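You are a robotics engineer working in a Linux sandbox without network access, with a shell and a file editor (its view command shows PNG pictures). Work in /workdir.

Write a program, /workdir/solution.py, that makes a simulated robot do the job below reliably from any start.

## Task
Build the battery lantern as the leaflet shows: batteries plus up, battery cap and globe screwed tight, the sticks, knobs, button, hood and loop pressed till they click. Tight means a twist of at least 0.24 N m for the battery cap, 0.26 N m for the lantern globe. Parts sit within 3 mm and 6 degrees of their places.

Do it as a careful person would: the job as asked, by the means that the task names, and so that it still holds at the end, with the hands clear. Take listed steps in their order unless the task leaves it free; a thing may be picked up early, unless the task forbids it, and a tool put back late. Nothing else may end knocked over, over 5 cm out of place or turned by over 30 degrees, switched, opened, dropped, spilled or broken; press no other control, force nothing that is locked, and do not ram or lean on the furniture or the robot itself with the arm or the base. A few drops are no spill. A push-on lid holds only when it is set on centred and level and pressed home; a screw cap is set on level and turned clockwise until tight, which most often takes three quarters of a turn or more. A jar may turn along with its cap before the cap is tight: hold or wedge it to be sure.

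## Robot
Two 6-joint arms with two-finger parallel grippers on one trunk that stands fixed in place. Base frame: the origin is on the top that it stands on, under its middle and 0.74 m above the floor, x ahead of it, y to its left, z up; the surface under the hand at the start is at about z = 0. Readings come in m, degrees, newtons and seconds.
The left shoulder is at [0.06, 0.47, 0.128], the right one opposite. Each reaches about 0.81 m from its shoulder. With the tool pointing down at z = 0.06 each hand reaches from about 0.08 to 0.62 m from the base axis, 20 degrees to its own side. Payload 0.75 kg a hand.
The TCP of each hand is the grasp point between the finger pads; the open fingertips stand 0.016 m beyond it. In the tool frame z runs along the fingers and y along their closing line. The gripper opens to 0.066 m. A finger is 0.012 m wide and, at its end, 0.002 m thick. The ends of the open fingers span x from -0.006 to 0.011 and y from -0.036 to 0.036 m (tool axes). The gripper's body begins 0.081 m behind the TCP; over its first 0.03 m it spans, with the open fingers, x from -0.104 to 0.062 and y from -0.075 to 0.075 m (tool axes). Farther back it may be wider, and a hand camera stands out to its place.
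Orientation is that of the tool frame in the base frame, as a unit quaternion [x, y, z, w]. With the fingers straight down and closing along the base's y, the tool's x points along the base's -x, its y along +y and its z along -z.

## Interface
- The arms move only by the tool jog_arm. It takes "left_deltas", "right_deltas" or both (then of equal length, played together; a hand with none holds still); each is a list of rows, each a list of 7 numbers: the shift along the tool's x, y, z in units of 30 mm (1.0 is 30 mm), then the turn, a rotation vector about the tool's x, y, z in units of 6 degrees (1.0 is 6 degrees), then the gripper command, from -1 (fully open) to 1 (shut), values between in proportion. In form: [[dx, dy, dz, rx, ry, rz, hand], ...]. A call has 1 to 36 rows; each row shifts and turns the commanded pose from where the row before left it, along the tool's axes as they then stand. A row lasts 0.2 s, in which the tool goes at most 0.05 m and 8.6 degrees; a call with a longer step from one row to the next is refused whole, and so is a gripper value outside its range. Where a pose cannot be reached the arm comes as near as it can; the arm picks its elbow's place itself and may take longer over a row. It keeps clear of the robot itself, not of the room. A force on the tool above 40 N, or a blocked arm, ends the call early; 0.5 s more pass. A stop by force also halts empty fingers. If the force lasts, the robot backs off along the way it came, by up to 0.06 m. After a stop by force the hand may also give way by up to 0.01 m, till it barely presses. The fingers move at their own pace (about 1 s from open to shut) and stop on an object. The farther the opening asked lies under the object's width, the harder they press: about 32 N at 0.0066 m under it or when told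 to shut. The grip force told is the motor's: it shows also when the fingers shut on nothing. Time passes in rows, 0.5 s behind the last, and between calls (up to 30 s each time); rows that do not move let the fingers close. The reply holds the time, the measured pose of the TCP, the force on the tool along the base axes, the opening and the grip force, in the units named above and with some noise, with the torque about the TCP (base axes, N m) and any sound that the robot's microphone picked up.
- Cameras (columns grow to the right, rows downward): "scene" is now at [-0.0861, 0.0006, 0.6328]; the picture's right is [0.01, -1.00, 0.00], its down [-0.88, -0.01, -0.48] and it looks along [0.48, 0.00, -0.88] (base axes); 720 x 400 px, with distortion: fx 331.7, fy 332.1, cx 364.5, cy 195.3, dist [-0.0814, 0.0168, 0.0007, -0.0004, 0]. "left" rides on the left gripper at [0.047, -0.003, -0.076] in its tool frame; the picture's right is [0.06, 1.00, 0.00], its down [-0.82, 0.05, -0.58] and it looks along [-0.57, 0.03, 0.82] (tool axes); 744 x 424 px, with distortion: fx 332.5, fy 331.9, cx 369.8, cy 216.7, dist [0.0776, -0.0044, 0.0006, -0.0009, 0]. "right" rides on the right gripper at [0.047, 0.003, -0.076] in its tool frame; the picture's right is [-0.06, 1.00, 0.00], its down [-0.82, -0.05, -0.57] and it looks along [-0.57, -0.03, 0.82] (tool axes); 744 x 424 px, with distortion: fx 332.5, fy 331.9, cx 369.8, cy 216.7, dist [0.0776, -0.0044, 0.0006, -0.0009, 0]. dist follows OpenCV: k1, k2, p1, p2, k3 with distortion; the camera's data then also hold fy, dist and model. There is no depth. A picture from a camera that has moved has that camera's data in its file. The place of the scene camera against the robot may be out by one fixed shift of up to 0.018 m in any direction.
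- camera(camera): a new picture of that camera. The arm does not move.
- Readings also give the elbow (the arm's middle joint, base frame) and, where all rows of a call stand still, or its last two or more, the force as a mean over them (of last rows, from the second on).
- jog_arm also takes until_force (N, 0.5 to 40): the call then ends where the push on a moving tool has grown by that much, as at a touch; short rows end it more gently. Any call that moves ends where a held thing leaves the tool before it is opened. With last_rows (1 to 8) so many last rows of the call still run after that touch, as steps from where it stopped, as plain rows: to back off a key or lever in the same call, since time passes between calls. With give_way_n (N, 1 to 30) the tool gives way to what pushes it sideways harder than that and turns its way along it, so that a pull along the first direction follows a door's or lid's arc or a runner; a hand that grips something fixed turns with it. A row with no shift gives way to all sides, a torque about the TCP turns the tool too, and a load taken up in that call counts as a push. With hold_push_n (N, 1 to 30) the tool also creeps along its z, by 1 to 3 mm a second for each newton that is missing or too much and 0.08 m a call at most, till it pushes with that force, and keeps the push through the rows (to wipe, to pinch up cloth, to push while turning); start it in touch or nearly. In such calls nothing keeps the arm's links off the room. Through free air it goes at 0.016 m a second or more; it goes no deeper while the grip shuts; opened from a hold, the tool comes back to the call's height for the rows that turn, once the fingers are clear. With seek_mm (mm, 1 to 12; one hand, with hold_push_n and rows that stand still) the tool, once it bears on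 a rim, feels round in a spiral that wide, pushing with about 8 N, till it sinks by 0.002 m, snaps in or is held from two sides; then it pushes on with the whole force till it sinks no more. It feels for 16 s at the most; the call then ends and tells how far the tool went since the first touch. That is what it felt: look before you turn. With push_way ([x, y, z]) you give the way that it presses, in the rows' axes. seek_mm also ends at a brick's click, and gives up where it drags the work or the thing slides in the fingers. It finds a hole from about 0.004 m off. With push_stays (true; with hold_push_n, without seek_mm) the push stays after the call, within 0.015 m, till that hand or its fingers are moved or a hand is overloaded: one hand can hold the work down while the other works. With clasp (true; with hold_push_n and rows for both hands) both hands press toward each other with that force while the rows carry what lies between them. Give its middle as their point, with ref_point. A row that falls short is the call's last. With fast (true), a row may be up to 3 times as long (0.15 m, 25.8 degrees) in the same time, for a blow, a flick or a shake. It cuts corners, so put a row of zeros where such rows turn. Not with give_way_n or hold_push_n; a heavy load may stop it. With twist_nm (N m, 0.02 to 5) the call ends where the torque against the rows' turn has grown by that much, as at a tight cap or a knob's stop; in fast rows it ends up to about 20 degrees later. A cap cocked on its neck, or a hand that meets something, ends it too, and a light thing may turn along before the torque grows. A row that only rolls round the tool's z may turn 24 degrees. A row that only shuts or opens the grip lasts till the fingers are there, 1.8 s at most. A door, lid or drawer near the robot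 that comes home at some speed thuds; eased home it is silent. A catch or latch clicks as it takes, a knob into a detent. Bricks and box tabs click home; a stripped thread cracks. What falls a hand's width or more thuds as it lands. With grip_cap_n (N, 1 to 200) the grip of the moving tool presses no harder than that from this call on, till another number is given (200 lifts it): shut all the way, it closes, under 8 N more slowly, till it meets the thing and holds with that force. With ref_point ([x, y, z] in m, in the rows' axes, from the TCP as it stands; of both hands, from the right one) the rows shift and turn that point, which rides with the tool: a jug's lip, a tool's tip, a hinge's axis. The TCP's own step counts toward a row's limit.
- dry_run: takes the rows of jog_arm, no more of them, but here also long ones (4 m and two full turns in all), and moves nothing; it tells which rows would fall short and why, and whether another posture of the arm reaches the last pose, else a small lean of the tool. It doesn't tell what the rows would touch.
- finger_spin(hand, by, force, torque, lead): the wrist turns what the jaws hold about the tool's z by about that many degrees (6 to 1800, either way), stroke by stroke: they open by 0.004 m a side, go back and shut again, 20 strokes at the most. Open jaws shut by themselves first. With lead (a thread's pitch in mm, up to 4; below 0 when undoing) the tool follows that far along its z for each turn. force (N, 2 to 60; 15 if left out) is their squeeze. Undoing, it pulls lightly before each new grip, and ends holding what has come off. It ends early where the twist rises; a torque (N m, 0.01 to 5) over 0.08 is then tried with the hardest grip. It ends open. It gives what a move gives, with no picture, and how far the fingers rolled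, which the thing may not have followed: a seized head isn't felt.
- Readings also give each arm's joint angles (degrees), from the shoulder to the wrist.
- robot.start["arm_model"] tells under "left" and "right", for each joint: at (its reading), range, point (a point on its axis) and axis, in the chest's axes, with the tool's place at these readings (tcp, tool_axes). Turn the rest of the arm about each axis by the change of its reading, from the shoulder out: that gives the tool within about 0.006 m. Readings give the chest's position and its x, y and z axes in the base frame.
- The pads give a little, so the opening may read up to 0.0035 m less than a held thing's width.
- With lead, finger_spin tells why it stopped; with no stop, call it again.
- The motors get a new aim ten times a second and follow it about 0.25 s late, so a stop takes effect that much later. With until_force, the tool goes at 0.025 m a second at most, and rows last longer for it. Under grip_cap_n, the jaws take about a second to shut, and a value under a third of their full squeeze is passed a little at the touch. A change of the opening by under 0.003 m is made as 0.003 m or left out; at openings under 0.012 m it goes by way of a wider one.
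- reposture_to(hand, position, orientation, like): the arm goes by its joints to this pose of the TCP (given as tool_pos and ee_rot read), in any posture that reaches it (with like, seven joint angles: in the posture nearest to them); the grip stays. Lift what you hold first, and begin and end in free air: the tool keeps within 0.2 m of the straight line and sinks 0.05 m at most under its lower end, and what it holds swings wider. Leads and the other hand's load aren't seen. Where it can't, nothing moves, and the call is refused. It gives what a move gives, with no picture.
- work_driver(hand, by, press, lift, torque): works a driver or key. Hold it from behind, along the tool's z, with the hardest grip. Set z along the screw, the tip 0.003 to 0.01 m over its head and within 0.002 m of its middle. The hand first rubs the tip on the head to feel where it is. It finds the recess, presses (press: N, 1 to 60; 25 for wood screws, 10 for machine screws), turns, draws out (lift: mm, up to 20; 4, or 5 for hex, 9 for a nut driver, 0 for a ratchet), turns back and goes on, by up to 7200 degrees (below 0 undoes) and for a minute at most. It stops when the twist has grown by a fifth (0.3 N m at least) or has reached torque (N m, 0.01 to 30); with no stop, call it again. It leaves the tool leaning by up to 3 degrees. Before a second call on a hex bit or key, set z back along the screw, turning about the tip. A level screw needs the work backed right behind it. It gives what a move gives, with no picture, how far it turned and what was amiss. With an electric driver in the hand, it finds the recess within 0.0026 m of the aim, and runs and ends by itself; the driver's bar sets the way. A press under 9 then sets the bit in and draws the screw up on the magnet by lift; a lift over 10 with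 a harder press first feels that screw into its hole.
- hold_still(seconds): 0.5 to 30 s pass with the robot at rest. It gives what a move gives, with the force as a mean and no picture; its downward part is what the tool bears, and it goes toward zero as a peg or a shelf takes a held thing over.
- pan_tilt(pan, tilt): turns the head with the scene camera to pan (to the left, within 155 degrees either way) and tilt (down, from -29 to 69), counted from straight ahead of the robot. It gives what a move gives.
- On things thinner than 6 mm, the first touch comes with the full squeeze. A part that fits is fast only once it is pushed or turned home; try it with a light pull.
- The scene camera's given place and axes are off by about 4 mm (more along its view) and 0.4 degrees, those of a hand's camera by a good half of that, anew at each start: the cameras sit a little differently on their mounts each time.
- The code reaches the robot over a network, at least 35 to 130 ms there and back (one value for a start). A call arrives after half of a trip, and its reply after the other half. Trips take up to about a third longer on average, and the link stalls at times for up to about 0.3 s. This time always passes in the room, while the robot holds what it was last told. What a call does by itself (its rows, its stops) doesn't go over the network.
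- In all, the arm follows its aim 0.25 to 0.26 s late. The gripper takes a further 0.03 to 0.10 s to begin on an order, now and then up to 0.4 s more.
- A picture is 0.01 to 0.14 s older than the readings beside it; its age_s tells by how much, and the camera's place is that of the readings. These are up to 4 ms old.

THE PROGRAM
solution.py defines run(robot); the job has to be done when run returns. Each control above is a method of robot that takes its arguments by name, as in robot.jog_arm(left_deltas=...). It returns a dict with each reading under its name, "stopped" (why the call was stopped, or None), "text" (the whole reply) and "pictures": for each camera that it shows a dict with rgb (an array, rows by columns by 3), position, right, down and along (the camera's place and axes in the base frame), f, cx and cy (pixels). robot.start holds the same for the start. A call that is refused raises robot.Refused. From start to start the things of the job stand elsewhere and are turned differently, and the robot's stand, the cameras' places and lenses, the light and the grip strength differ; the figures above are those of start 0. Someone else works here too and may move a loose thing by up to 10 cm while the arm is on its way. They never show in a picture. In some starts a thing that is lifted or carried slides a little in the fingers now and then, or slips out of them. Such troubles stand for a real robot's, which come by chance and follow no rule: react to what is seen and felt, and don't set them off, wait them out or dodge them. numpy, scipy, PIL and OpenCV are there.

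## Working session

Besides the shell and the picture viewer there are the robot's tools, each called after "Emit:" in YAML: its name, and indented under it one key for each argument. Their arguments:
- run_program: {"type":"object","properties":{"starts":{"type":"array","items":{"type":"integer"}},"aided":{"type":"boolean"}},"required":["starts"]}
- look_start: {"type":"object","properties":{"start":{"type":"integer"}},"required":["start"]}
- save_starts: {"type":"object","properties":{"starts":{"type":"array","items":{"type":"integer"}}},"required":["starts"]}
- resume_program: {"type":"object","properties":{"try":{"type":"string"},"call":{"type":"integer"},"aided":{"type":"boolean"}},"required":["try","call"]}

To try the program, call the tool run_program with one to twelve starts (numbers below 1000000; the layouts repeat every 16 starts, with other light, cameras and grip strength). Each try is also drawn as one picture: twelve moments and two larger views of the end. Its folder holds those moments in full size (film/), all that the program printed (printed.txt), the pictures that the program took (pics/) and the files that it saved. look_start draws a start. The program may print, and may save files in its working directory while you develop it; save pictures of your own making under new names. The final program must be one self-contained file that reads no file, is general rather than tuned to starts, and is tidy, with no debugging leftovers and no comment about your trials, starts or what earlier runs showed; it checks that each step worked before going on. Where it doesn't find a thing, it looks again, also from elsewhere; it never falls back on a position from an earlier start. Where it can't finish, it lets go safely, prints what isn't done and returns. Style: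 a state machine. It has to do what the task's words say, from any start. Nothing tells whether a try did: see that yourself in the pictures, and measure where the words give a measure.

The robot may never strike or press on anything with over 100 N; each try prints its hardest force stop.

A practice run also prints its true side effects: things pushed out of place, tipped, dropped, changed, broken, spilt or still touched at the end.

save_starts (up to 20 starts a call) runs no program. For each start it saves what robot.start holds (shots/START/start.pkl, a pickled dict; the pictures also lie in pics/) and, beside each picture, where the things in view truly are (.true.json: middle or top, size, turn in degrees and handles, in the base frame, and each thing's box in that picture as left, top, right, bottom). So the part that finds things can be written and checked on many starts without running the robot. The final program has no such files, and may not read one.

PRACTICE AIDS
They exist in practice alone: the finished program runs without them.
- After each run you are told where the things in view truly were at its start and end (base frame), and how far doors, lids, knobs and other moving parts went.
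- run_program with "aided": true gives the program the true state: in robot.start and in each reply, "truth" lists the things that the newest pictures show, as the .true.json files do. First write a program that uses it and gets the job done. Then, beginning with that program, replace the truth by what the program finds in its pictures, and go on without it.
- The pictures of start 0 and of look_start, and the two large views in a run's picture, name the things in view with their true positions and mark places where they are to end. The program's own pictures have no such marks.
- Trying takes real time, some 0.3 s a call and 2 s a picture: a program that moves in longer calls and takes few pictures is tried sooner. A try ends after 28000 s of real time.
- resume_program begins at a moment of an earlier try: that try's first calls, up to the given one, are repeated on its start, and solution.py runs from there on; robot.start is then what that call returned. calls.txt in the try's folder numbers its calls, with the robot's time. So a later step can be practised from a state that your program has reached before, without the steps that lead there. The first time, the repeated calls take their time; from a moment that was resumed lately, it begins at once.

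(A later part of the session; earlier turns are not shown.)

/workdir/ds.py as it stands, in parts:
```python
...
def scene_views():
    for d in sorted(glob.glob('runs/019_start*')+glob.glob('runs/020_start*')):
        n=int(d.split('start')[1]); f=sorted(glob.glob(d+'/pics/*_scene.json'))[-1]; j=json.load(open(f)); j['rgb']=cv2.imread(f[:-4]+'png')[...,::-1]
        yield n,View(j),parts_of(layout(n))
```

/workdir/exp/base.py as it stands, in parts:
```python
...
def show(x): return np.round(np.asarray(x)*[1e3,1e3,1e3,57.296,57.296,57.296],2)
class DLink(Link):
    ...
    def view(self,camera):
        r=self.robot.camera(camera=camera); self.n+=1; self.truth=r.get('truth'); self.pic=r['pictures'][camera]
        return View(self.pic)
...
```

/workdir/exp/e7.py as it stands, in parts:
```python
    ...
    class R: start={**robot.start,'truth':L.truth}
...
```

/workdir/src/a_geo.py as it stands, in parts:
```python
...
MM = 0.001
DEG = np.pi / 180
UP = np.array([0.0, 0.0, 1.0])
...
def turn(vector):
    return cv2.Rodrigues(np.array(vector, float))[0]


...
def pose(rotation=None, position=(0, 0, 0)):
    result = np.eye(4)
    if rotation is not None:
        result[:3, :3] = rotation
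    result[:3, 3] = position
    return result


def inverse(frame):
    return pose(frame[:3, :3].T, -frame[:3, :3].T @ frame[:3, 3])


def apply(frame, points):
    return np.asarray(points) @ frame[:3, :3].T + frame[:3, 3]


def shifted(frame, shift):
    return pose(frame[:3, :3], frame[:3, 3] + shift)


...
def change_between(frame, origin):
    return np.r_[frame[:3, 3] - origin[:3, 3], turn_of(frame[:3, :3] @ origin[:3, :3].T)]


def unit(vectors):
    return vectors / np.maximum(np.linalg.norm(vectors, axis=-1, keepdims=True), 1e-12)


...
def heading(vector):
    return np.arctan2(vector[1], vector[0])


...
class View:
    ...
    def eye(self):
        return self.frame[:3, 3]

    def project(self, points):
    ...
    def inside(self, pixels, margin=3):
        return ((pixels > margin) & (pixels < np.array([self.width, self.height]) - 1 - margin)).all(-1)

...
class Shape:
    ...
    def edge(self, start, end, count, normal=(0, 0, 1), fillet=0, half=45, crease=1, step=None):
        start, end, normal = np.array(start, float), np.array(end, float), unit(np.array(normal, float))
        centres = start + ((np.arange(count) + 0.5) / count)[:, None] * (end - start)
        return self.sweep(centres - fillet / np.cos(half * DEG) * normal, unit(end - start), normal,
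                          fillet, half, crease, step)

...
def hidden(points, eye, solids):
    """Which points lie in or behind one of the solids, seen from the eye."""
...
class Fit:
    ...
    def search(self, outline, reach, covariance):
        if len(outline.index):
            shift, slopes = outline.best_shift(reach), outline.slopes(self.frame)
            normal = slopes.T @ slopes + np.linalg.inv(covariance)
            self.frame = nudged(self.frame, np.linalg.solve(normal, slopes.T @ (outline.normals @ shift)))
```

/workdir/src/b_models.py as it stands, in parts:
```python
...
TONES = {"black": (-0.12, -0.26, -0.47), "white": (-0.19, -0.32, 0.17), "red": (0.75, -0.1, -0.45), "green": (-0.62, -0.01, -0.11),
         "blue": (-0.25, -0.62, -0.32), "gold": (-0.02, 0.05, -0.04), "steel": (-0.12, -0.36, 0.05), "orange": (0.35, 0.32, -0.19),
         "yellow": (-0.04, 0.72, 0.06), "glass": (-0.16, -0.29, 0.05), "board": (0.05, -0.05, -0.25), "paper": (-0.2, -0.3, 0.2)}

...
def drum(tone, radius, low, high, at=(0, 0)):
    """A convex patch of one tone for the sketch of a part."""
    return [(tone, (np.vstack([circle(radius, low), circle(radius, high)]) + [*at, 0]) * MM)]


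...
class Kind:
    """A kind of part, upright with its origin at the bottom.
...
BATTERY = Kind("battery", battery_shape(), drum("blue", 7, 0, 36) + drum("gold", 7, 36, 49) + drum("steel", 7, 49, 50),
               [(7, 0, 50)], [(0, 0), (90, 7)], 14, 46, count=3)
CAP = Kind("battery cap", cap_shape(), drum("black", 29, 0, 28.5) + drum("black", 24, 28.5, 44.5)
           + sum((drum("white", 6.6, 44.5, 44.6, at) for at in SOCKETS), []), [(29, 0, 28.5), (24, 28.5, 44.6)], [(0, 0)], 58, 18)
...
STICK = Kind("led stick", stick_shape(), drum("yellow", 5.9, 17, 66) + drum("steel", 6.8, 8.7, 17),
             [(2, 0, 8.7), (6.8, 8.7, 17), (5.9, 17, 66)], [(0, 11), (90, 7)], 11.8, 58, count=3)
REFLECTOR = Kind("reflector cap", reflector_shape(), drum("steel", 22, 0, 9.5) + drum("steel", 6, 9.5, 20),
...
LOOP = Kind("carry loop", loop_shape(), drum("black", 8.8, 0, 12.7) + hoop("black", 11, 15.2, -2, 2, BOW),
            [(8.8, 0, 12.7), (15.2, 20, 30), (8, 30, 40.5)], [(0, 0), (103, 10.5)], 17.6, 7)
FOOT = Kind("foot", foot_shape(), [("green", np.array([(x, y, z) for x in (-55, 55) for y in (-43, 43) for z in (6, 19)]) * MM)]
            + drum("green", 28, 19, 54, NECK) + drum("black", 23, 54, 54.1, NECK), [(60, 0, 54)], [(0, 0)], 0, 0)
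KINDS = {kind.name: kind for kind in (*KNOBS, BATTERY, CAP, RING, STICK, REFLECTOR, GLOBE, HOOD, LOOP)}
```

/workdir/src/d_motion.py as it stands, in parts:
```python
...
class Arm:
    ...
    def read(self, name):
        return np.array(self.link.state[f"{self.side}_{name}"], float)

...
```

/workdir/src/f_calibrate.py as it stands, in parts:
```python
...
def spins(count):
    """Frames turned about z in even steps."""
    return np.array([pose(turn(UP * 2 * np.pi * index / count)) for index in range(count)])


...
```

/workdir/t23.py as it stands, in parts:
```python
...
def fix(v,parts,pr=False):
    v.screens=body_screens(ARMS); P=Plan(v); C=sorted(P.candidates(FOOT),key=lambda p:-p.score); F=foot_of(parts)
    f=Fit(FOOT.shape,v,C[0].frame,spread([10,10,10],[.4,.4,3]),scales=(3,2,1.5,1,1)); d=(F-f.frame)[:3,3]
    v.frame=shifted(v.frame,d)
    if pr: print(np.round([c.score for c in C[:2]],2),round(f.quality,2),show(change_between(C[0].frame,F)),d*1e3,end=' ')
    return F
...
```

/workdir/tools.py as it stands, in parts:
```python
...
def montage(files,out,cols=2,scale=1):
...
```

```bash
cd /workdir && cat exp/e3.py exp/e4.py exp/e5.py exp/e6.py exp/e7.py; echo -----; cat ds.py t23.py t25.py build.py lib.py dev_vis.py
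```

```text
def capfit(x,a,G,tag='cap'):
    v=x.look(a,tag); K=KINDS['battery cap']
    fs=[Fit(K.shape,v,G@pose(turn(UP*k*15*DEG)),spread([1.5,1.5,1.5],[.3,.3,10]),scales=(5,4,3,2,1,1)) for k in range(8)]; f=max(fs,key=lambda f:f.quality)
    t=x.L.truth; t=t['things'] if isinstance(t,dict) else t
    print('capfit',round(f.quality,2),f.frame[:3,3]*1e3,heading(f.frame[:3,0])/DEG%120,[(o['centre'],o['yaw'],(o['yaw']+90)%120) for o in t if o['name']=='battery cap']); return f.frame
def run(robot):
    x=load(robot,'/workdir/runs/014_start0/ck_cap_326.pkl'); a=x.A['right']; x.parts=[p for p in x.parts if not(p[0].name=='battery')]
    G=capfit(x,a,x.foot@pose(None,np.r_[NECK,46.5]*MM)); R=a.tool[:3,:3]; R=swing(R[:,2],-UP)@R; T=pose(R,G[:3,3]+UP*.03)
    a.slide(shifted(T,UP*.03)); a.settle(shifted(T,UP*.03)); a.slide(T); a.settle(T)
    for k in range(2):
        r=x.L.call('finger_spin',hand=a.side,by=720,lead=3,torque=.35); print(show(change_between(a.tool,T)),a.read('torque')); capfit(x,a,G)
    a.forget(); a.grip=-1.; a.slide(shifted(a.tool,UP*.05)); G=capfit(x,a,shifted(G,-UP*.002)); x.cap=G; x.parts.append([KINDS['battery cap'],G]); x.save('cap')
    p=x.part('seal ring'); S=G@pose(None,[0,0,.0285]); a,pitch=x.plan(p,S)
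    x.pick(a,p,0,cap=4); T=x.aim(a,S,0,up=.04); H=shifted(T,UP*.022); a.slide(H); a.settle(H,point=x.held[:3,3]); x.tell(a,T); x.look(a,'hover'); x.T=T; x.save('ringhover')
    for z in(.014,.008,.004,0): a.slide(shifted(T,UP*z)); x.tell(a,T,z)
    x.look(a,'set'); a.open_to(.066); a.slide(shifted(a.tool,UP*.05)); x.look(a,'after'); x.save('ring'); x.park(a); x.L.view('scene')
def run(robot):
    x=load(robot,'/workdir/runs/015_start0/ck_cap_347.pkl'); G=x.cap; CAP=KINDS['battery cap'].shape
    p=x.part('seal ring'); S=G@pose(None,[0,0,.0445]); a,pitch=x.plan(p,S)
    x.pick(a,p,0); T=x.aim(a,S,0,up=.025,ref=(CAP,G)); c=x.held[:3,3]
    P=T@x.held; away=unit((P[:3,3]-apply(T,PAD))*[1,1,0]); P=pose(turn(np.cross(UP,away)*6*DEG)@P[:3,:3],P[:3,3]); T=P@inverse(x.held)
    H=shifted(T,UP*.008+away*.002); a.slide(H); a.settle(H,point=c); x.tell(a,T); x.look(a,'hover'); x.T=T; x.save('ringhover')
    a.slide(shifted(T,-UP*.002+away*.002)); x.tell(a,T)
    a.press(shifted(T,-UP*.003),-2*UP-1.5*away,point=c); x.tell(a,T); a.press(shifted(T,-UP*.004),-2*UP-1.5*away,point=c); x.tell(a,T)
    x.look(a,'set'); a.open_to(.012); a.forget(); a.slide(shifted(a.tool,UP*.05)); a.open_to(.066); x.look(a,'after'); print(truth(x,'ring')); x.save('ring')
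    for i in range(3):
        p=x.part('led stick'); S=G@pose(None,np.r_[SOCKETS[i],35.9]*MM); a,pitch=x.plan(p,S)
        x.pick(a,p,pitch); T=x.aim(a,S,pitch,up=.03,ref=(CAP,G)); c=x.held[:3,3]
        H=shifted(T,UP*.012); a.slide(H); a.settle(H,point=c); x.tell(a,T); x.look(a,'hover'); a.slide(shifted(T,UP*.002)); x.tell(a,T)
        for F in (4,8,12,16,20,25,30):
            a.press(T,-F*UP,point=c); x.tell(a,T,F)
            if 'snap' in x.L.state['text']: break
        a.press(T,0*UP,point=c); x.look(a,'set'); a.open_to(.02); a.forget(); a.slide(shifted(a.tool,UP*.04)); x.look(a,'after'); print(truth(x,'stick')); x.parts.append([p[0],S]); x.save('stick')
def pressing(x,a,T,c,forces):
    for F in forces:
        a.press(T,-F*UP,point=c); x.tell(a,T,F)
        if 'snap' in x.L.state['text']: return True
def run(robot):
    x=load(robot,'/workdir/runs/016_start0/ck_stick_462.pkl'); G=x.cap; CAP=KINDS['battery cap'].shape
    p=x.part('reflector cap'); S=G@pose(None,[0,0,.103]); a,pitch=x.plan(p,S,lift=.03)
    x.pick(a,p,pitch); T=x.aim(a,S,pitch,up=.02,ref=(CAP,G)); c=x.held[:3,3]
    H=shifted(T,UP*.005); a.slide(H); a.settle(H,point=c); x.tell(a,T); x.look(a,'hover')
    for z in (0,-.003,-.006): a.slide(shifted(T,UP*z)); x.tell(a,T,z)
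    x.look(a,'set'); a.open_to(.06); a.forget(); a.slide(shifted(a.tool,UP*.03)); x.look(a,'after'); print(truth(x,'reflector')); x.parts.append([p[0],S]); x.save('reflector')
    p=x.part('globe'); S=G@pose(None,[0,0,.0445]); a,pitch=x.plan(p,S,lift=.09,pitches=(35,40,45,50,55,60,-45,-50,-55))
    x.pick(a,p,pitch); T=x.aim(a,S,pitch,up=.085,ref=(CAP,G)); c=x.held[:3,3]; x.T=T; x.save('globehover')
    for z in (.085,.06,.03,.008):
        H=shifted(T,UP*z); a.slide(H); a.settle(H,1.2*MM,3*MM,point=c); x.tell(a,T,z)
    x.look(a,'hover')
    for z in (0,-.004,-.008): a.slide(shifted(T,UP*z)); x.tell(a,T,z)
    x.look(a,'set'); a.open_to(.066); a.forget(); a.slide(shifted(a.tool,UP*.045)); x.look(a,'after'); print(truth(x,'globe')); x.parts.append([p[0],S]); x.save('globeset')
def pressing(x,a,T,c,forces):
    for F in forces:
        a.press(T,-F*UP,point=c); x.tell(a,T,F)
        if 'snap' in x.L.state['text']: return True
def run(robot):
    x=load(robot,'/workdir/runs/017_start0/ck_globeset_515.pkl'); G=x.cap; CAP=KINDS['battery cap'].shape; a=x.A['right']
    x.part('reflector cap')[1]=G@pose(None,[0,0,.095]); p=x.part('globe'); p[1]=G@pose(None,[0,0,.043])
    T,c=stance(a,G@spins(36)@pose(DOWN,[0,0,.043+.08]),.066,x.blocks(p),.03); print(c,a.joints_for(T)/DEG)
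    H=shifted(T,UP*.03); x.go(a,a.joints_for(H)); a.settle(H); x.look(a,'above'); a.slide(T); a.settle(T)
    for k in range(3):
        r=x.L.call('finger_spin',hand=a.side,by=900,lead=3,torque=.36); print(show(change_between(a.tool,T)),a.read('torque')); x.look(a,'spun'); print(truth(x,'globe'),truth(x,'battery cap'))
        if 'twist' in r['text'] and r['fingers rolled']<5: break
    a.forget(); a.grip=-1.; a.slide(shifted(a.tool,UP*.03)); x.look(a,'after'); p[1]=G@pose(None,[0,0,.0365]); x.save('globe')
    p=x.part('hood'); S=G@pose(None,[0,0,.1175]); a,pitch=x.plan(p,S,lift=.025)
    x.pick(a,p,pitch); T=x.aim(a,S,pitch,up=.02,ref=(FOOT,x.foot)); c=x.held[:3,3]
    H=shifted(T,UP*.012); a.slide(H); a.settle(H,point=c); x.tell(a,T); x.look(a,'hover'); a.slide(shifted(T,UP*.002)); x.tell(a,T)
    pressing(x,a,T,c,(4,8,12,16,20,25,30)); a.press(T,0*UP,point=c); x.look(a,'set'); a.open_to(.05); a.forget(); a.slide(shifted(a.tool,UP*.025)); x.look(a,'after'); print(truth(x,'hood')); x.parts.append([p[0],S]); x.save('hood')
    p=x.part('carry loop'); S=G@pose(None,[0,0,.1175+.029]); a,pitch=x.plan(p,S,lift=.02,pitches=(60,70,80,90,-60,-70,-80,-90))
    x.pick(a,p,pitch,gap=.02); T=x.aim(a,S,pitch,up=.018,ref=(KINDS['hood'].shape,x.part('hood')[1])); c=x.held[:3,3]; x.T=T
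    H=shifted(T,UP*.012); a.slide(H); a.settle(H,point=c); x.tell(a,T); x.look(a,'hover'); x.save('loophover'); a.slide(shifted(T,UP*.002)); x.tell(a,T)
    pressing(x,a,T,c,(2,3));a.press(T,0*UP,point=c); x.look(a,'set'); a.open_to(.05); a.forget(); a.slide(shifted(a.tool,-a.tool[:3,2]*.03+UP*.01)); x.look(a,'after'); print(truth(x,'loop')); x.parts.append([p[0],x.target]); x.save('loopset')
def run(robot):
    L=DLink(robot); A={h:Arm(L,h) for h in('left','right')}
    L.call('pan_tilt',pan=0,tilt=62)
    for a in A.values():
        k=1 if a.side=='left' else -1; a.follow([a.joints_for(pose(DOWN,[.3,.52*k,.24]))])
    L.view('scene'); scene=dict(tag='scene',side='scene',pic=L.pic,truth=L.truth,joints={h:a.joints for h,a in A.items()})
    class R: start={**robot.start,'truth':L.truth}
    x=X(R); x.L=L; x.A=A; x.shots.append(scene); x.calibrate(); x.save('cal')
    for a in A.values():
        for p in x.parts:
            kind,F=p
            if (F[1,3]>0)!=(a.side=='left'): continue
            q=a.joints_for(viewing_tools(a,apply(F,[0,0,kind.height/2]),(.15+kind.height/3,.18+kind.height/3),(-40,-30,-20,-10,0,10,20),aside=22*DEG)); c=strain(a,q,hand_points(.066),x.blocks())+np.nan_to_num(((q-a.joints)**2).sum(1))*.3
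            if np.isfinite(c.min()): x.go(a,q[c.argmin()]); x.look(a,'find '+kind.name)
            else: print('no view',kind.name,F[:3,3])
        x.park(a)
    L.view('scene'); x.shots.append(dict(tag='scene',side='scene',pic=L.pic,truth=L.truth,joints={h:a.joints for h,a in A.items()}))
    for s in x.shots: s['pic']={**s['pic'],'rgb':cv2.imencode('.png',s['pic']['rgb'])[1]}
    x.save('end')
-----
from lib import *
import re
NAMES={'lantern globe':'globe','lantern hood':'hood'}
def things(th): return th['things'] if isinstance(th,dict) else (th or [])
def frame_of(t):
    n=NAMES.get(t['name'],t['name'])
    if n not in KINDS: return None
    R=turn(UP*t['yaw']*DEG)@turn([t['tilt']*DEG,0,0]); k=KINDS[n]; R=R@turn(UP*np.pi/2); return k,pose(R,np.array(t['centre'])-R[:,2]*k.height/2)
def parts_of(th): return [p for p in map(frame_of,things(th)) if p]
RUNS=sorted(glob.glob('runs/021_start*')+glob.glob('runs/022_start*'))
def load_run(d):
    S=pickle.load(open(d+'/shots.pkl','rb'))
    for s in S:
        s['pic']['rgb']=cv2.imdecode(s['pic']['rgb'],1); v=s['view']=View(s['pic'])
        if 'frame' in s: v.frame=s['frame']; v.screens=finger_screens(s['width'],s['tool'])
        s['parts']=parts_of(s['truth'])
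    return S
def layout(n):
    return sum([json.load(open(f'shots/{n%16}/pics/000_{c}.true.json'))['things'] for c in('scene',)],[])
def scene_views():
    for d in sorted(glob.glob('runs/019_start*')+glob.glob('runs/020_start*')):
        n=int(d.split('start')[1]); f=sorted(glob.glob(d+'/pics/*_scene.json'))[-1]; j=json.load(open(f)); j['rgb']=cv2.imread(f[:-4]+'png')[...,::-1]
        yield n,View(j),parts_of(layout(n))
from ds import *
import time,collections
st=pickle.load(open('shots/0/start.pkl','rb'))
class FA:
    def __init__(s,h): s.chain=Chain(st,h); s.joints=s.chain.backward(pose(DOWN,[.3,.52 if h=='left' else -.52,.24]))
ARMS=[FA('left'),FA('right')]
def foot_of(parts): return pose(None,np.r_[min(tuple(F[:2,3]) for k,F in parts if k is STICK)-np.array([.092,.202]),0])
def fix(v,parts,pr=False):
    v.screens=body_screens(ARMS); P=Plan(v); C=sorted(P.candidates(FOOT),key=lambda p:-p.score); F=foot_of(parts)
    f=Fit(FOOT.shape,v,C[0].frame,spread([10,10,10],[.4,.4,3]),scales=(3,2,1.5,1,1)); d=(F-f.frame)[:3,3]
    v.frame=shifted(v.frame,d)
    if pr: print(np.round([c.score for c in C[:2]],2),round(f.quality,2),show(change_between(C[0].frame,F)),d*1e3,end=' ')
    return F
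if __name__=='__main__':
  ims=[]
  for n,v,parts in scene_views():
    F=fix(v,parts,True); P=Plan(v); B=list(P.boards()); Lf=list(P.leaflets())
    print('\n   ',[(np.round((f[:2,3]-F[:2,3])*1e3),np.round(np.sort(h)*1e3)) for f,h in B].__repr__().replace('array',''),[(np.round((f[:2,3]-F[:2,3])*1e3),round(heading(f[:3,0])/DEG),round(h*1e3)) for f,h in Lf].__repr__().replace('array',''))
    if n in(23,25): ims.append(np.clip(128+P.tones*[200,160,140],0,255).astype(np.uint8)[::-1,::-1,::-1]*P.shown[::-1,::-1,None])
  montage(ims,'tmp/a.png',1)
from t23 import *
ims=[]
for n,v,parts in scene_views():
    if n in (16,23,25,30):
        F=fix(v,parts); P=Plan(v); c=P.cells(F[:3,3]).astype(int); g=cv2.GaussianBlur(P.tones[...,2]+P.tones[...,1],(0,0),1)
        ims.append(np.clip(160+g*400,0,255).astype(np.uint8)[max(0,c[0]-90):c[0]+110,c[1]-150:c[1]+370][::-1,::-1,None].repeat(3,2))
        if n==23: r=v.colours(v.project(apply(F,np.dstack([*np.meshgrid(np.arange(.135,.01,-.00025),np.arange(.35,.15,-.00025),indexing='ij')]+[np.full((500,800),.01)]))))
montage(ims,'tmp/a.png',2)
S=load_run('runs/022_start27'); print([(i,s['tag']) for i,s in enumerate(S) if 'stick' in s['tag']])
s=[s for s in S if 'stick' in s['tag']][1]; v=s['view']; G=sorted([F for k,F in s['parts'] if k is STICK],key=lambda F:F[1,3])[1]; f=Fit(STICK.shape,v,G,spread([8,8,1],[.3,.3,1]),search=25)
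X,Y=np.meshgrid(np.arange(.04,-.08,-.00025),np.arange(.1,-.1,-.00025),indexing='ij'); r=v.colours(v.project(np.dstack([X+f.frame[0,3],Y+f.frame[1,3],0*X+.01])))
cv2.imwrite('tmp/b.png',np.vstack([cv2.imread('tmp/a.png')[:,:1040],np.pad(r[...,::-1].astype(np.uint8),((0,0),(0,1040-r.shape[1]),(0,0)))])); print(r.shape,v.eye-f.frame[:3,3])
import glob,sys
parts=[open(f).read() for f in sorted(glob.glob('/workdir/src/*.py'))]
for f in sys.argv[1:]: parts.append(open(f).read())
open('/workdir/solution.py','w').write('\n'.join(p.rstrip('\n')+'\n' for p in parts))
import glob,pickle,json,sys
for _f in sorted(glob.glob('/workdir/src/*.py')): exec(compile(open(_f).read(),_f,'exec'))
exec(open('/workdir/dev_vis.py').read())
from tools import montage
np.set_printoptions(suppress=True,precision=3,linewidth=170)
def toolT(s,h): return pose(Rotation.from_quat(s[h+'_ee_rot']).as_matrix(),s[h+'_tool_pos'])
def overlay(shape,view,T,sc=3,box=None,flip=True,more=(),pad=12,gamma=0.6):
    uv=Outline(shape,view,T).pixels
    if box is None:
        q=np.vstack([uv]+[Outline(a,view,b).pixels for a,b in more])
        if not len(q): q=np.array([[20,20],[700,400]])
        box=[max(0,int(q[:,0].min())-pad),max(0,int(q[:,1].min())-pad),int(q[:,0].max())+pad,int(q[:,1].max())+pad]
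    im=(255*(view.image[box[1]:box[3],box[0]:box[2],::-1]/255.)**gamma).astype(np.uint8)
    if sc>20: sc=sc/max(im.shape[:2])
    im=cv2.resize(im,None,fx=sc,fy=sc,interpolation=cv2.INTER_CUBIC)
    for q,c in [(uv,(255,0,255))]+[(Outline(a,view,b).pixels,(255,255,0)) for a,b in more]:
        for p in (q-box[:2]+0.5)*sc-0.5: cv2.circle(im,(int(p[0]*16),int(p[1]*16)),18,c,-1,cv2.LINE_AA,4)
    return np.ascontiguousarray(im[::-1,::-1]) if flip else im
def calib(build,G,free,groups,poses,cov,scales=(3,2,2,1.5,1,1,1),gsd=2.0,T0s=None,quiet=False):
    """joint fit of geometry (mm) and poses; groups = list of view lists that share a pose"""
    G=dict(G); G0=dict(G); poses=list(poses); T0s=T0s or list(poses); L=np.linalg.inv(cov); m=len(free)
    groups=[g if isinstance(g,list) else [g] for g in groups]
    for sg in scales:
        sh=build(G); alt=[build({**G,k:G[k]+0.01}) for k in free]; A=np.eye(m)/gsd**2; b=-np.array([G[k]-G0[k] for k in free])/gsd**2; keep=[]; res=[]
        for g,T,T0 in zip(groups,poses,T0s):
            Jp=[];Jg=[];W=[];O=[]
            for v in g:
                o=Outline(sh,v,T)
                if not len(o.index): continue
                off,w=o.match(sg); eye=apply(inverse(T),v.eye); Jp.append(o.slopes(T))
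                Jg.append(np.array([((v.project(apply(T,a.outline(eye)[0][o.index]))-o.pixels)*o.normals).sum(1)/0.01 for a in alt]).T)
                W.append(o.weights*w/(1+(off/(0.5*sg))**2)); O.append(off); res.append((o.weights*w*(abs(off)<1)).sum()/o.weights.sum())
            Jp,Jg,ww,off=np.vstack(Jp),np.vstack(Jg),np.concatenate(W),np.concatenate(O)
            Hp=np.linalg.inv(Jp.T@(Jp*ww[:,None])+L); Hpg=Jp.T@(Jg*ww[:,None]); bp=Jp.T@(ww*off)-L@change_between(T,T0)
            A+=Jg.T@(Jg*ww[:,None])-Hpg.T@Hp@Hpg; b+=Jg.T@(ww*off)-Hpg.T@Hp@bp; keep.append((Hp,Hpg,bp))
        dg=np.linalg.solve(A,b)
        for k,d in zip(free,dg): G[k]+=d
        poses=[nudged(T,Hp@(bp-Hpg@dg)) for T,(Hp,Hpg,bp) in zip(poses,keep)]
    sdv=np.sqrt(np.diag(np.linalg.inv(A)))
    if not quiet: print(', '.join(f'{k}={G[k]:.2f}({s:.2f})' for k,s in zip(free,sdv)),'q',np.round(res,2) if len(res)<12 else np.round(np.percentile(res,[0,25,50,100]),2))
    return G,poses
def show(x): return np.round(np.asarray(x)*[1e3,1e3,1e3,57.296,57.296,57.296],2)
```

```bash
cd /workdir
grep -rhoi "heard[^|]*" runs/*/printed.txt | sort | uniq -c | sort -rn | head; cat t22.py; cat tools.py; ls runs; tail -25 runs/018_start0/printed.txt | cut -c1-250
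```

```text
      8 heard: snap
      1 heard': 'snap'}
from ds import *
import time,collections
def scene_fix(v,parts,P):
    pass
res=collections.defaultdict(list); t0=time.time()
for n,v,parts in scene_views():
    P=Plan(v)
    for k in KINDS.values():
        C=sorted(P.candidates(k),key=lambda p:-p.score); T=[apply(F,k.middle) for kk,F in parts if kk is k]
        good=[max([c.score for c in C if np.linalg.norm((c.middle-t)[:2])<.025],default=0) for t in T]
        bad=[c for c in C if all(np.linalg.norm((c.middle-t)[:2])>.025 for t in T)]
        res[k.name].append((min(good),bad[0].score if bad else 0))
print(time.time()-t0)
for k,r in res.items(): r=np.array(r); print(k.ljust(14),'true',(r[:,0]*100).astype(int),'\n'+' '*14,'fals',(r[:,1]*100).astype(int))
import cv2, numpy as np, sys
def montage(files,out,cols=2,scale=1):
    ims=[cv2.imread(f) if isinstance(f,str) else f for f in files]
    h=max(i.shape[0] for i in ims); w=max(i.shape[1] for i in ims)
    rows=(len(ims)+cols-1)//cols
    M=np.zeros((rows*h,cols*w,3),np.uint8)
    for k,i in enumerate(ims):
        M[(k//cols)*h:(k//cols)*h+i.shape[0],(k%cols)*w:(k%cols)*w+i.shape[1]]=i
    if scale!=1: M=cv2.resize(M,None,fx=scale,fy=scale,interpolation=cv2.INTER_CUBIC)
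    cv2.imwrite(out,M)
002_start1
003_start0
004_start0
005_start0
006_start0
006_start4
007_start4
008_start4
009_start0
010_start0
011_start0
012_start0
013_start0
014_start0
015_start0
016_start0
017_start0
018_start0
019_start16
019_start17
019_start18
019_start19
019_start20
019_start21
019_start22
019_start23
020_start24
020_start25
020_start26
020_start27
020_start28
020_start29
020_start30
020_start31
021_start21
022_start17
022_start18
022_start23
022_start25
022_start26
022_start27
022_start28
022_start30
30 miss [ 0.62 -0.77  0.57  0.08 -0.05 -0.45] F [ 1.6  1.3 25.5] w 0.0283 t 954.4
[([0.332, -0.031, 0.184], 42.0, 0)]
checkpoint hood 567 958.9
plan carry loop [(inf, 'left', -90), (inf, 'left', -80), (inf, 'left', -70)]
best carry loop [-81.68 -12.51 149.09   1.01  55.92   5.63] 2.11
found 0.77 [-1.14  0.64 -0.96  0.12 -0.12  4.11]
settled True [ 0.64 -0.55 -0.42 -0.06 -0.19  0.2 ]
width 0.0166 32.6
width 0.0166
held 0.56 72 [-0.1  -0.17 -0.34 -0.12 -2.2  -4.25] [10.38 -0.14 11.39]
best carry loop [nan nan nan nan nan nan] inf
Traceback (most recent call last):
  File "solution.py", line 1023, in run
    x.pick(a,p,pitch,gap=.02); T=x.aim(a,S,pitch,up=.018,ref=(KINDS['hood'].shape,x.part('hood')[1])); c=x.held[:3,3]; x.T=T
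                                 ~~~~~^^^^^^^^^^^^^^^^^^^^^^^^^^^^^^^^^^^^^^^^^^^^^^^^^^^^^^^^^^^^^^^
  File "solution.py", line 983, in aim
    T=s.best(a,s.kind,target,pitch,s.kind.width+.006,level=level,lift=up+.005); load=apply(s.held,s.kind.points); H=shifted(T,UP*up); s.go(a,a.joints_for(H),load=load); a.settle(H,2*MM,2*MM,tries=2)
  File "solution.py", line 956, in best
    T,c=stance(a,frame@spins(36)@kind.grasp(pitch*DEG,level),opening,s.blocks(skip),lift); print('best',kind.name,a.joints_for(T)/DEG,round(c,2)); assert np.isfinite(c); return T
                                                                                                                                                          ~~~~~~~~~~~^^^
AssertionError
```

```bash
cd /workdir && python - <<'E'
import re
s=open('src/b_models.py').read()
s=s.replace('''[(0, 11), (90, 7)], 11.8, 58, count=3)''','''[(0, 1), (90, 7)], 11.8, 58, count=3)''')
s=s.replace('''KINDS = {kind.name''','''HOLDERS = [(0, y) for y in (-48, 0, 48)]
WELLS = [(-44, y) for y in (-48, 0, 48)]
RACK = Kind("rack", None, sum([drum("yellow", 5.9, 28, 77, at) for at in HOLDERS] + [drum("black", 9, 10, 20, at) for at in HOLDERS]
                              + [drum("black", 11, 10, 31.5, at) for at in WELLS], []), [(7, 20, 90)], [(0, 0)], 0, 0)
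KINDS = {kind.name''')
s=s.replace(''' "board": (0.05, -0.05, -0.25), "paper": (-0.2, -0.3, 0.2)}''',''' "paper": (-0.22, -0.34, 0.24)}''')
open('src/b_models.py','w').write(s)
E
cat > src/g_detect.py <<'E'

# ---------------------------------------------------------------- finding things

class Part:
    """A part with its frame, and how well that explained the picture it was found in."""

    def __init__(self, kind, frame, score=1.0):
        self.kind, self.frame, self.score = kind, frame, score

    @property
    def middle(self):
        return apply(self.frame, self.kind.middle)

    @property
    def lying(self):
        return abs(self.frame[2, 2]) < 0.7

    def turned(self, angle):
        """The part's frame turned about the vertical through its middle."""
        return pose(turn(UP * angle), self.middle) @ shifted(self.frame, -self.middle)


class Plan:
    """A view projected onto the table, as tones that tell how each cell differs from the table's wood."""

    CELL = 2 * MM

    def __init__(self, view, middle=(0.28, 0.03), half=(0.42, 0.83)):
        self.eye, self.corner = view.eye, np.subtract(middle[:2], half)
        rows, columns = 6 * (np.array(half) / self.CELL / 3).astype(int)
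        grid = np.dstack([*np.mgrid[:rows, :columns], np.zeros((rows, columns))]) * self.CELL + [*self.corner, 0]
        coarse = grid[1::3, 1::3]
        sight = unit(coarse - view.eye)
        shown = view.inside(view.project(coarse), 6) & (sight @ view.frame[:3, 2] > 0.5) & (sight[..., 2] < -0.38)
        shown[shown] = ~hidden(coarse[shown], view.eye, view.screens)
        self.shown = cv2.erode(shown.repeat(3, 0).repeat(3, 1).astype(np.uint8), np.ones((3, 3))) > 0
        blurred = cv2.GaussianBlur(view.image, (0, 0), max(0.01, 0.16 / view.eye[2] - 0.25))
        logs = np.log(cv2.remap(blurred, view.project(grid).astype(np.float32), None, cv2.INTER_LINEAR) + 12)
        tones = logs @ np.array([[1, 0, 0], [-1, 1, 0.5], [0, -1, 0]], np.float32)
        wood = self.shown & (tones[..., 0] > 0.08) & (tones[..., 1] > 0.18) & (tones[..., 2] > 2.1)
        if wood.any():
            tones -= np.median(tones[wood], 0)
        wood = (self.shown & (abs(tones) < [0.1, 0.15, 0.15]).all(-1)).astype(np.float32)
        sums = cv2.blur(np.dstack([tones * wood[..., None], wood]), (131, 131))
        self.plain = np.dstack([tones - sums[..., :3] / (sums[..., 3:] + 0.02), np.ones_like(wood)]) * self.shown[..., None]
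        self.energy = np.dstack([(self.plain[..., :3] ** 2).sum(-1), ~self.shown])

    def cells(self, points):
        """The row and column in which points show."""
        flat = self.eye[:2] + (points[..., :2] - self.eye[:2]) * self.eye[2] / np.maximum(self.eye[2] - points[..., 2:], 0.03)
        return (flat - self.corner) / self.CELL

    def place(self, cell, height):
        """The point at a height that shows in a cell."""
        return self.eye + (np.r_[np.array(cell) * self.CELL + self.corner, 0] - self.eye) * (1 - height / self.eye[2])

    def mask(self, patches, grow=0):
        """The cells that convex sets of points cover."""
        mask = np.zeros(self.shown.shape, np.uint8)
        for points in patches:
            cv2.fillConvexPoly(mask, cv2.convexHull(self.cells(points).round().astype(np.int32)[:, ::-1].copy()), 1)
        return cv2.dilate(mask, np.ones((2 * grow + 1,) * 2)) > 0

    def covered(self, sketch, frame, grow=0):
        return self.mask([apply(frame, points) for _, points in sketch], grow)

    def shows(self, part):
        """The share of a part that is in view."""
        cells = self.cells(apply(part.frame, part.kind.points)).round().astype(int)
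        within = ((cells >= 0) & (cells < self.shown.shape)).all(1)
        return self.shown[tuple(cells[within].T)].sum() / len(cells)

    def blank(self, mask):
        """Takes cells that are explained out of the search."""
        self.shown[mask], self.plain[mask], self.energy[mask] = False, 0, (0, 1)

    def likeness(self, tone):
        tone = np.array(TONES[tone], np.float32)
        distance = self.energy[..., 0] - cv2.transform(self.plain, np.r_[2 * tone, 0][None]) + tone @ tone
        return np.maximum(1 - distance / (0.6 * tone @ tone), 0)

    def regions(self, mask, bridge, trim, area):
        """The outlines on the table of a mask's large regions, with small holes bridged and thin parts trimmed."""
        mask = cv2.morphologyEx(mask.astype(np.uint8), cv2.MORPH_CLOSE, np.ones((bridge, bridge)))
        solid = cv2.drawContours(mask, cv2.findContours(mask, cv2.RETR_EXTERNAL, cv2.CHAIN_APPROX_SIMPLE)[0], -1, 1, cv2.FILLED)
        outlines = cv2.findContours(cv2.morphologyEx(solid, cv2.MORPH_OPEN, np.ones((trim, trim))), cv2.RETR_EXTERNAL, cv2.CHAIN_APPROX_NONE)[0]
        return [(outline[:, 0, ::-1] * self.CELL + self.corner).astype(np.float32)
                for outline in outlines if cv2.contourArea(outline) * self.CELL ** 2 > area]

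    def leaflets(self):
        """The frames of the standing leaflets, at the middle of their lower edge with x pointing behind it, and their half widths."""
        for outline in self.regions(self.likeness("paper") > 0.75, 5, 15, 0.012):
            corners = cv2.approxPolyDP(cv2.convexHull(outline), 0.006, True)[:, 0].astype(float)
            edges = [(end - start, (start + end) / 2) for start, end in zip(corners, np.roll(corners, -1, 0))]
            along, middle = max(edges, key=lambda edge: -edge[0][1] - 2 * abs(edge[0][0]))
            if middle[0] > 0.2:
                yield pose(turn(UP * (heading(along) + np.pi / 2)), [*middle, 0]), np.linalg.norm(along) / 2

    def draw(self, kind, frame):
        """The tones that a part would show, the cells it would cover, and the corner cell of both."""
        level = apply(inverse(frame), self.eye)[2]
        patches = sorted(kind.sketch, key=lambda patch: -abs(patch[1][:, 2].mean() - level))
        outlines = [self.cells(apply(frame, points)) for _, points in patches]
        corner = np.vstack(outlines).min(0).astype(int) - 5
        size = np.vstack(outlines).max(0).astype(int) + 7 - corner
        canvas = np.zeros((*(3 * size), 4), np.float32)
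        for (tone, _), outline in zip(patches, outlines):
            polygon = cv2.convexHull((3 * (outline - corner) + 1).round().astype(np.int32)[:, ::-1].copy())
            cv2.fillConvexPoly(canvas, polygon, (*TONES[tone], 1))
        canvas = cv2.GaussianBlur(cv2.resize(canvas, size[::-1].tolist(), interpolation=cv2.INTER_AREA), (3, 3), 0.7)
        return canvas[..., :3], canvas[..., 3], corner

    def match(self, kind, frame, reach):
        """Moves a part over the table to where it explains most of what is seen in and around it."""
        if not self.shows(Part(kind, frame)):
            return Part(kind, frame, 0)
        tones, cover, corner = self.draw(kind, frame)
        reach = int(reach / self.CELL)
        low, high = corner - reach, corner + cover.shape + reach
        window = np.s_[max(low[0], 0):high[0], max(low[1], 0):high[1]]
        border = [*zip(np.maximum(-low, 0), np.maximum(high - self.shown.shape, 0)), (0, 0)]
        square = (tones ** 2).sum(-1)
        around = 2 * cv2.dilate(cover, np.ones((7, 7))) - cv2.dilate(cover, np.ones((3, 3)))
        gain = cv2.matchTemplate(np.pad(self.plain[window], border), np.dstack([2 * tones, -square]), cv2.TM_CCORR)
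        total = cv2.matchTemplate(np.pad(self.energy[window] - np.float32([0, 1]), border) + np.float32([0, 1]),
                                  np.dstack([around, 0.4 * square]), cv2.TM_CCORR)
        scores = gain / (total + 0.03 * square.sum())
        best = np.array(np.unravel_index(scores.argmax(), scores.shape))
        shift = (best - reach) * self.CELL * (1 - apply(frame, kind.middle)[2] / self.eye[2])
        return Part(kind, shifted(frame, [*shift, 0]), float(scores.max()))

    def seeds(self, kind, count):
        """The cells that look most like a patch of the part's main tone and size."""
        size = (0.008 if kind is LOOP else kind.radius) / self.CELL / 2
        likeness = cv2.resize(self.likeness(kind.sketch[0][0]), None, fx=0.5, fy=0.5, interpolation=cv2.INTER_AREA)
        response = cv2.GaussianBlur(likeness, (0, 0), 0.8 * size) - cv2.GaussianBlur(likeness, (0, 0), 1.7 * size)
        peaks = np.argwhere((response > 0.015) & (response == cv2.dilate(response, np.ones((5, 5)))))
        return 2 * peaks[np.argsort(-response[tuple(peaks.T)])[:count]] + 0.5

    def fitting(self, kind, cell):
        """The likeliest rest of a part that shows in a cell."""
        found = []
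        for rest in kind.rests:
            turns = 12 if kind in (FOOT, RACK, LOOP) or abs(rest[2, 2]) < 0.5 else 4 if kind is CAP else 1
            middle = apply(rest, kind.middle)
            spot = pose(None, self.place(cell, middle[2]) * [1, 1, 0])
            frames = spot @ spins(turns) @ shifted(rest, -middle * [1, 1, 0])
            found += [self.match(kind, frame, 0.008 + 0.2 * kind.height) for frame in frames]
        best = max(found, key=lambda part: part.score)
        if best.score > 0.15 and (best.lying or kind in (FOOT, RACK, LOOP)):
            for step in (12, 6, 3):
                best = max([best] + [self.match(kind, best.turned(way * step * DEG), 0.004) for way in (-1, 1)], key=lambda part: part.score)
        return best

    def candidates(self, kind, count=8):
        return sorted((self.fitting(kind, cell) for cell in self.seeds(kind, count)), key=lambda part: -part.score)

    def explain(self, wanted, least):
        """Finds up to wanted[kind] parts of each kind, the likeliest first, and none twice in the same cells."""
        waiting = [part for kind, count in wanted.items() if count > 0 for part in self.candidates(kind, 6 + 3 * count)]
        found = []
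        while waiting:
            best = max(waiting, key=lambda part: part.score)
            if best.score < least:
                break
            found.append(best)
            self.blank(self.covered(best.kind.sketch, best.frame, 1))
            waiting = [self.match(part.kind, part.frame, 0.004) if np.linalg.norm(part.middle - best.middle) < 0.12 else part
                       for part in waiting if part is not best and sum(other.kind is part.kind for other in found) < wanted[part.kind]]
        return found
E
cat > t26.py <<'E'
from t23 import *
res=collections.defaultdict(list); t0=time.time(); ims=[]
for n,v,parts in scene_views():
    F=fix(v,parts); P=Plan(v); R=P.candidates(RACK,4); L=list(P.leaflets())
    print(n,'rack',np.round([r.score for r in R[:2]],2),show(change_between(R[0].frame,shifted(F,[.092,.25,0])))[[0,1,5]],[(np.round((f[:2,3]-F[:2,3])*1e3).tolist(),round(heading(f[:3,0])/DEG),round(h*1e3)) for f,h in L])
    P.blank(P.covered(FOOT.sketch,F,2)); P.blank(P.covered(RACK.sketch[3:],R[0].frame,1))
    P.blank(P.mask([apply(f,[(x,y,z) for x,z in((0,0),(.08,.27),(.19,0)) for y in(-h,h)]) for f,h in L],2))
    found=P.explain({k:k.count+1 for k in KINDS.values()},.15)
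    for k in KINDS.values():
        C=[c for c in found if c.kind is k]; T=[apply(F_,k.middle) for kk,F_ in parts if kk is k]
        good=[max([c.score for c in C if np.linalg.norm((c.middle-t)[:2])<.025],default=0) for t in T]
        bad=[c for c in C if all(np.linalg.norm((c.middle-t)[:2])>.025 for t in T)]
        res[k.name].append((min(good),bad[0].score if bad else 0))
        if min(good)<.3 or (bad and bad[0].score>min(good)-.1): print('   ',k.name,np.round(good,2),np.round(T,3).tolist(),[(round(b.score,2),np.round(b.middle-F[:3,3],2).tolist()) for b in bad])
print(time.time()-t0)
for k,r in res.items(): r=np.array(r); print(k.ljust(14),'true',(r[:,0]*100).astype(int),'\n'+' '*14,'fals',(r[:,1]*100).astype(int))
E
python t26.py
```

```text
16 rack [0.69 0.67] [1.98 0.14 0.  ] [([174.0, 64.0], 0, 210), ([164.0, 675.0], 1, 75), ([-39.0, -626.0], 0, 14)]
    battery [0.84 0.6  0.87] [[0.265, 0.136, 0.025], [0.117, 0.061, 0.025], [0.287, 0.203, 0.025]] [(0.51, [0.03, 0.86, 0.01])]
    led stick [0.   0.75 0.73] [[0.407, 0.268, 0.044], [0.407, 0.22, 0.044], [0.407, 0.172, 0.044]] [(0.76, [0.12, 0.31, 0.01])]
17 rack [0.75 0.74] [1.1  0.82 0.  ] [([197.0, -35.0], 3, 211), ([163.0, 702.0], 0, 92), ([10.0, -656.0], -4, 46)]
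18 rack [0.76 0.75] [1.32 0.05 0.  ] [([199.0, -70.0], 8, 196)]
19 rack [0.75 0.75] [ 1.67 -0.04  0.  ] [([219.0, 1.0], 2, 211), ([161.0, 675.0], 0, 75), ([-70.0, -726.0], -6, 44)]
    led stick [0.   0.8  0.78] [[0.407, 0.268, 0.044], [0.407, 0.22, 0.044], [0.407, 0.172, 0.044]] [(0.8, [0.12, 0.31, 0.01])]
20 rack [0.71 0.34] [-3.25  0.7   0.  ] [([201.0, -47.0], 4, 210), ([151.0, 628.0], 0, 22)]
    carry loop [0] [[0.503, 0.296, 0.006]] [(0.38, [0.37, -0.79, 0.01]), (0.22, [0.09, -0.61, 0.01])]
21 rack [0.68 0.34] [-1.98 -0.49  0.  ] [([209.0, 54.0], 1, 210), ([156.0, 692.0], 1, 86), ([-42.0, -668.0], -8, 50)]
    battery [0.82 0.85 0.6 ] [[0.415, 0.051, 0.025], [0.48, 0.325, 0.025], [0.416, 0.285, 0.007]] [(0.53, [-0.38, 0.58, 0.01])]
    led stick [0.79 0.   0.79] [[0.357, 0.318, 0.044], [0.357, 0.27, 0.044], [0.357, 0.222, 0.044]] [(0.54, [0.12, 0.27, 0.01])]
    reflector cap [0.72] [[0.111, -0.337, 0.01]] [(0.67, [-0.03, -0.79, 0.01])]
22 rack [0.73 0.72] [ 2.75 -0.07  0.  ] [([209.0, 50.0], 2, 210), ([165.0, 688.0], 0, 92)]
    battery [0.   0.83 0.85] [[0.114, 0.017, 0.025], [0.278, 0.043, 0.025], [0.45, -0.005, 0.025]] [(0.46, [0.03, 0.77, 0.01]), (0.45, [-0.38, 0.74, 0.01])]
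    carry loop [0] [[0.166, 0.208, 0.006]] [(0.41, [0.21, 0.85, 0.01]), (0.35, [0.04, 0.92, 0.01])]
23 rack [0.68 0.34] [1.51 1.39 0.  ] [([202.0, -52.0], -4, 206), ([161.0, 679.0], 1, 77), ([-67.0, -723.0], -2, 47)]
    led stick [0.   0.77 0.75] [[0.407, 0.268, 0.044], [0.407, 0.22, 0.044], [0.407, 0.172, 0.044]] [(0.78, [0.12, 0.32, 0.01])]
24 rack [0.76 0.76] [-2.36  0.69  0.  ] [([205.0, 10.0], -1, 210), ([152.0, 694.0], 1, 90), ([-39.0, -688.0], -2, 70)]
    led stick [0.78 0.   0.8 ] [[0.357, 0.318, 0.044], [0.357, 0.27, 0.044], [0.357, 0.222, 0.044]] [(0.81, [0.12, 0.27, 0.01])]
    carry loop [0] [[0.293, 0.14, 0.006]] [(0.49, [-0.38, 0.35, 0.02]), (0.44, [-0.03, -0.61, 0.01])]
25 rack [0.74 0.32] [-0.32  0.68  0.  ] [([218.0, -8.0], -2, 210), ([158.0, 808.0], 0, 210)]
    black knob [0.73] [[0.341, -0.139, 0.008]] [(0.65, [0.02, 0.4, 0.01])]
    carry loop [0] [[0.248, 0.217, 0.006]] [(0.47, [0.01, 0.91, 0.01]), (0.39, [0.03, 0.82, 0.01])]
26 rack [0.7  0.38] [1.36 1.22 0.  ] [([283.0, 747.0], 0, 57), ([206.0, 91.0], 5, 208), ([159.0, 681.0], 0, 75), ([-66.0, -725.0], -4, 45)]
    black knob [0] [[0.45, 0.19, 0.008]] [(0.63, [0.01, 0.08, 0.01]), (0.4, [-0.38, 0.67, 0.01])]
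    led stick [0.   0.79 0.68] [[0.407, 0.268, 0.044], [0.407, 0.22, 0.044], [0.407, 0.172, 0.044]] [(0.7, [0.12, 0.32, 0.01])]
    carry loop [0] [[0.341, 0.047, 0.008]] [(0.52, [-0.31, -0.66, 0.01]), (0.35, [0.03, 0.86, 0.01])]
27 rack [0.64 0.34] [-2.27 -0.3   0.  ] [([216.0, 43.0], -2, 211), ([153.0, 689.0], 1, 93)]
28 rack [0.73 0.29] [ 1.6  -0.86  0.  ] [([201.0, -16.0], 7, 211), ([163.0, 762.0], 0, 166)]
    black knob [0.61] [[0.318, 0.006, 0.008]] [(0.72, [-0.17, 0.36, 0.01])]
    carry loop [0] [[0.053, 0.285, 0.006]] [(0.47, [0.04, 0.91, 0.01])]
29 rack [0.75 0.74] [-0.27 -0.82  0.  ] [([181.0, -76.0], 2, 210)]
30 rack [0.69 0.69] [-0.21 -0.49  0.  ] [([163.0, 692.0], 0, 92), ([167.0, 52.0], 1, 204)]
31 rack [0.69 0.25] [-0.36 -1.42  0.  ] [([284.0, 739.0], -1, 59), ([159.0, 676.0], 0, 74), ([156.0, 17.0], 3, 191), ([-63.0, -712.0], 4, 32)]
182.11048913002014
black knob     true [69 67 74 77 71 74 77 72 81 72  0 72 60 77 67 74] 
               fals [44 50 35 47 59 15 65 47 54 65 63 38 71 38 32 26]
red button     true [83 41 84 83 73 67 77 73 83 80 80 35 77 84 73 82] 
               fals [0 0 0 0 0 0 0 0 0 0 0 0 0 0 0 0]
white knob     true [83 83 84 83 81 82 87 82 83 60 84 85 84 83 84 83] 
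               fals [46 56 64 50 49 61 54 48 69 39 48 48 46 57 57 51]
battery        true [59 83 71 82 83 59  0 72 76 74 75 72 71 82 86 82] 
               fals [51 56 50 45 51 52 45 49 54 54 46 50 54 46 47 49]
battery cap    true [79 85 84 84 80 76 85 83 78 78 79 82 83 83 83 82] 
               fals [59 39 61 54 53 47 49 57 53 49 54 49 48 53 54 53]
seal ring      true [73 73 66 70 65 71 74 70 72 70 75 67 72 72 72 70] 
               fals [0 0 0 0 0 0 0 0 0 0 0 0 0 0 0 0]
led stick      true [ 0 74 82  0 76  0 74  0  0 74  0 68 72 79 75 62] 
               fals [75  0  0 79  0 54  0 78 80  0 70  0  0  0  0  0]
reflector cap  true [81 77 78 76 81 72 78 82 79 73 82 81 77 78 79 81] 
               fals [52 61 58 56 56 66 55 56 45 60 54 54 61 55 52 52]
globe          true [83 86 79 85 86 85 85 83 88 87 89 84 85 86 74 88] 
               fals [67 60 66 59 59 61 59 62 62 51 59 60 62 67 59 59]
hood           true [90 90 90 90 90 92 88 91 91 89 92 89 91 90 90 89] 
               fals [0 0 0 0 0 0 0 0 0 0 0 0 0 0 0 0]
carry loop     true [66 74 68 67  0 69  0 69  0  0  0 69  0 71 68 76] 
               fals [34 46 48 37 38 39 40 44 48 47 51 38 46 51 35 43]
```

```bash
cd /workdir && cat > t27.py <<'E'
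from t23 import *
ims=[]
for n,v,parts in scene_views():
    for m,p in((22,[.114,.017,.02]),(26,[.45,.19,0]),(17,None),(27,None),(25,None)):
        if n==m:
            F=fix(v,parts)
            if p is None: p=[G[:3,3] for k,G in parts if k.name==('white knob' if n==25 else 'red button')][0]
            u,w=v.project(np.array(p)).astype(int); ims.append(cv2.resize(v.image[w-32:w+32,u-40:u+40,::-1].astype(np.uint8),None,fx=3,fy=3,interpolation=cv2.INTER_CUBIC))
            if n==22:
                P=Plan(v); print([(round(c.score,2),np.round(c.middle,3).tolist()) for c in P.candidates(BATTERY,18)][:6]); print(P.fitting(BATTERY,P.cells(np.array([.114,.017,.025]))).score)
                import cProfile,pstats; pr=cProfile.Profile(); pr.enable(); P=Plan(v); P.explain({k:k.count for k in KINDS.values()},.3); pr.disable(); pstats.Stats(pr).sort_stats('tottime').print_stats(12)
montage(ims,'tmp/a.png',5)
E
python t27.py | cut -c1-150
```

```text
[(0.85, [0.451, -0.005, 0.025]), (0.83, [0.28, 0.043, 0.025]), (0.45, [-0.063, 0.608, 0.007]), (0.44, [0.344, 0.428, 0.007]), (0.42, [0.344, 0.474, 0.
0.602311372756958
         432988 function calls (432152 primitive calls) in 7.546 seconds

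   Ordered by: internal time
   List reduced from 180 to 12 due to restriction <12>

   ncalls  tottime  percall  cumtime  percall filename:lineno(function)
     1710    3.325    0.002    3.325    0.002 {matchTemplate}
      861    0.596    0.001    6.658    0.008 /workdir/src/g_detect.py:113(match)
    16491    0.350    0.000    0.350    0.000 {method 'reduce' of 'numpy.ufunc' objects}
     9627    0.319    0.000    0.319    0.000 /workdir/src/g_detect.py:48(cells)
      855    0.283    0.000    1.536    0.002 /workdir/src/g_detect.py:99(draw)
        1    0.224    0.224    0.373    0.373 /workdir/src/a_geo.py:229(hidden)
    13022    0.217    0.000    0.222    0.000 /workdir/src/a_geo.py:43(apply)
      866    0.140    0.000    0.140    0.000 {resize}
      878    0.103    0.000    0.103    0.000 {GaussianBlur}
     8766    0.082    0.000    0.082    0.000 {fillConvexPoly}
```

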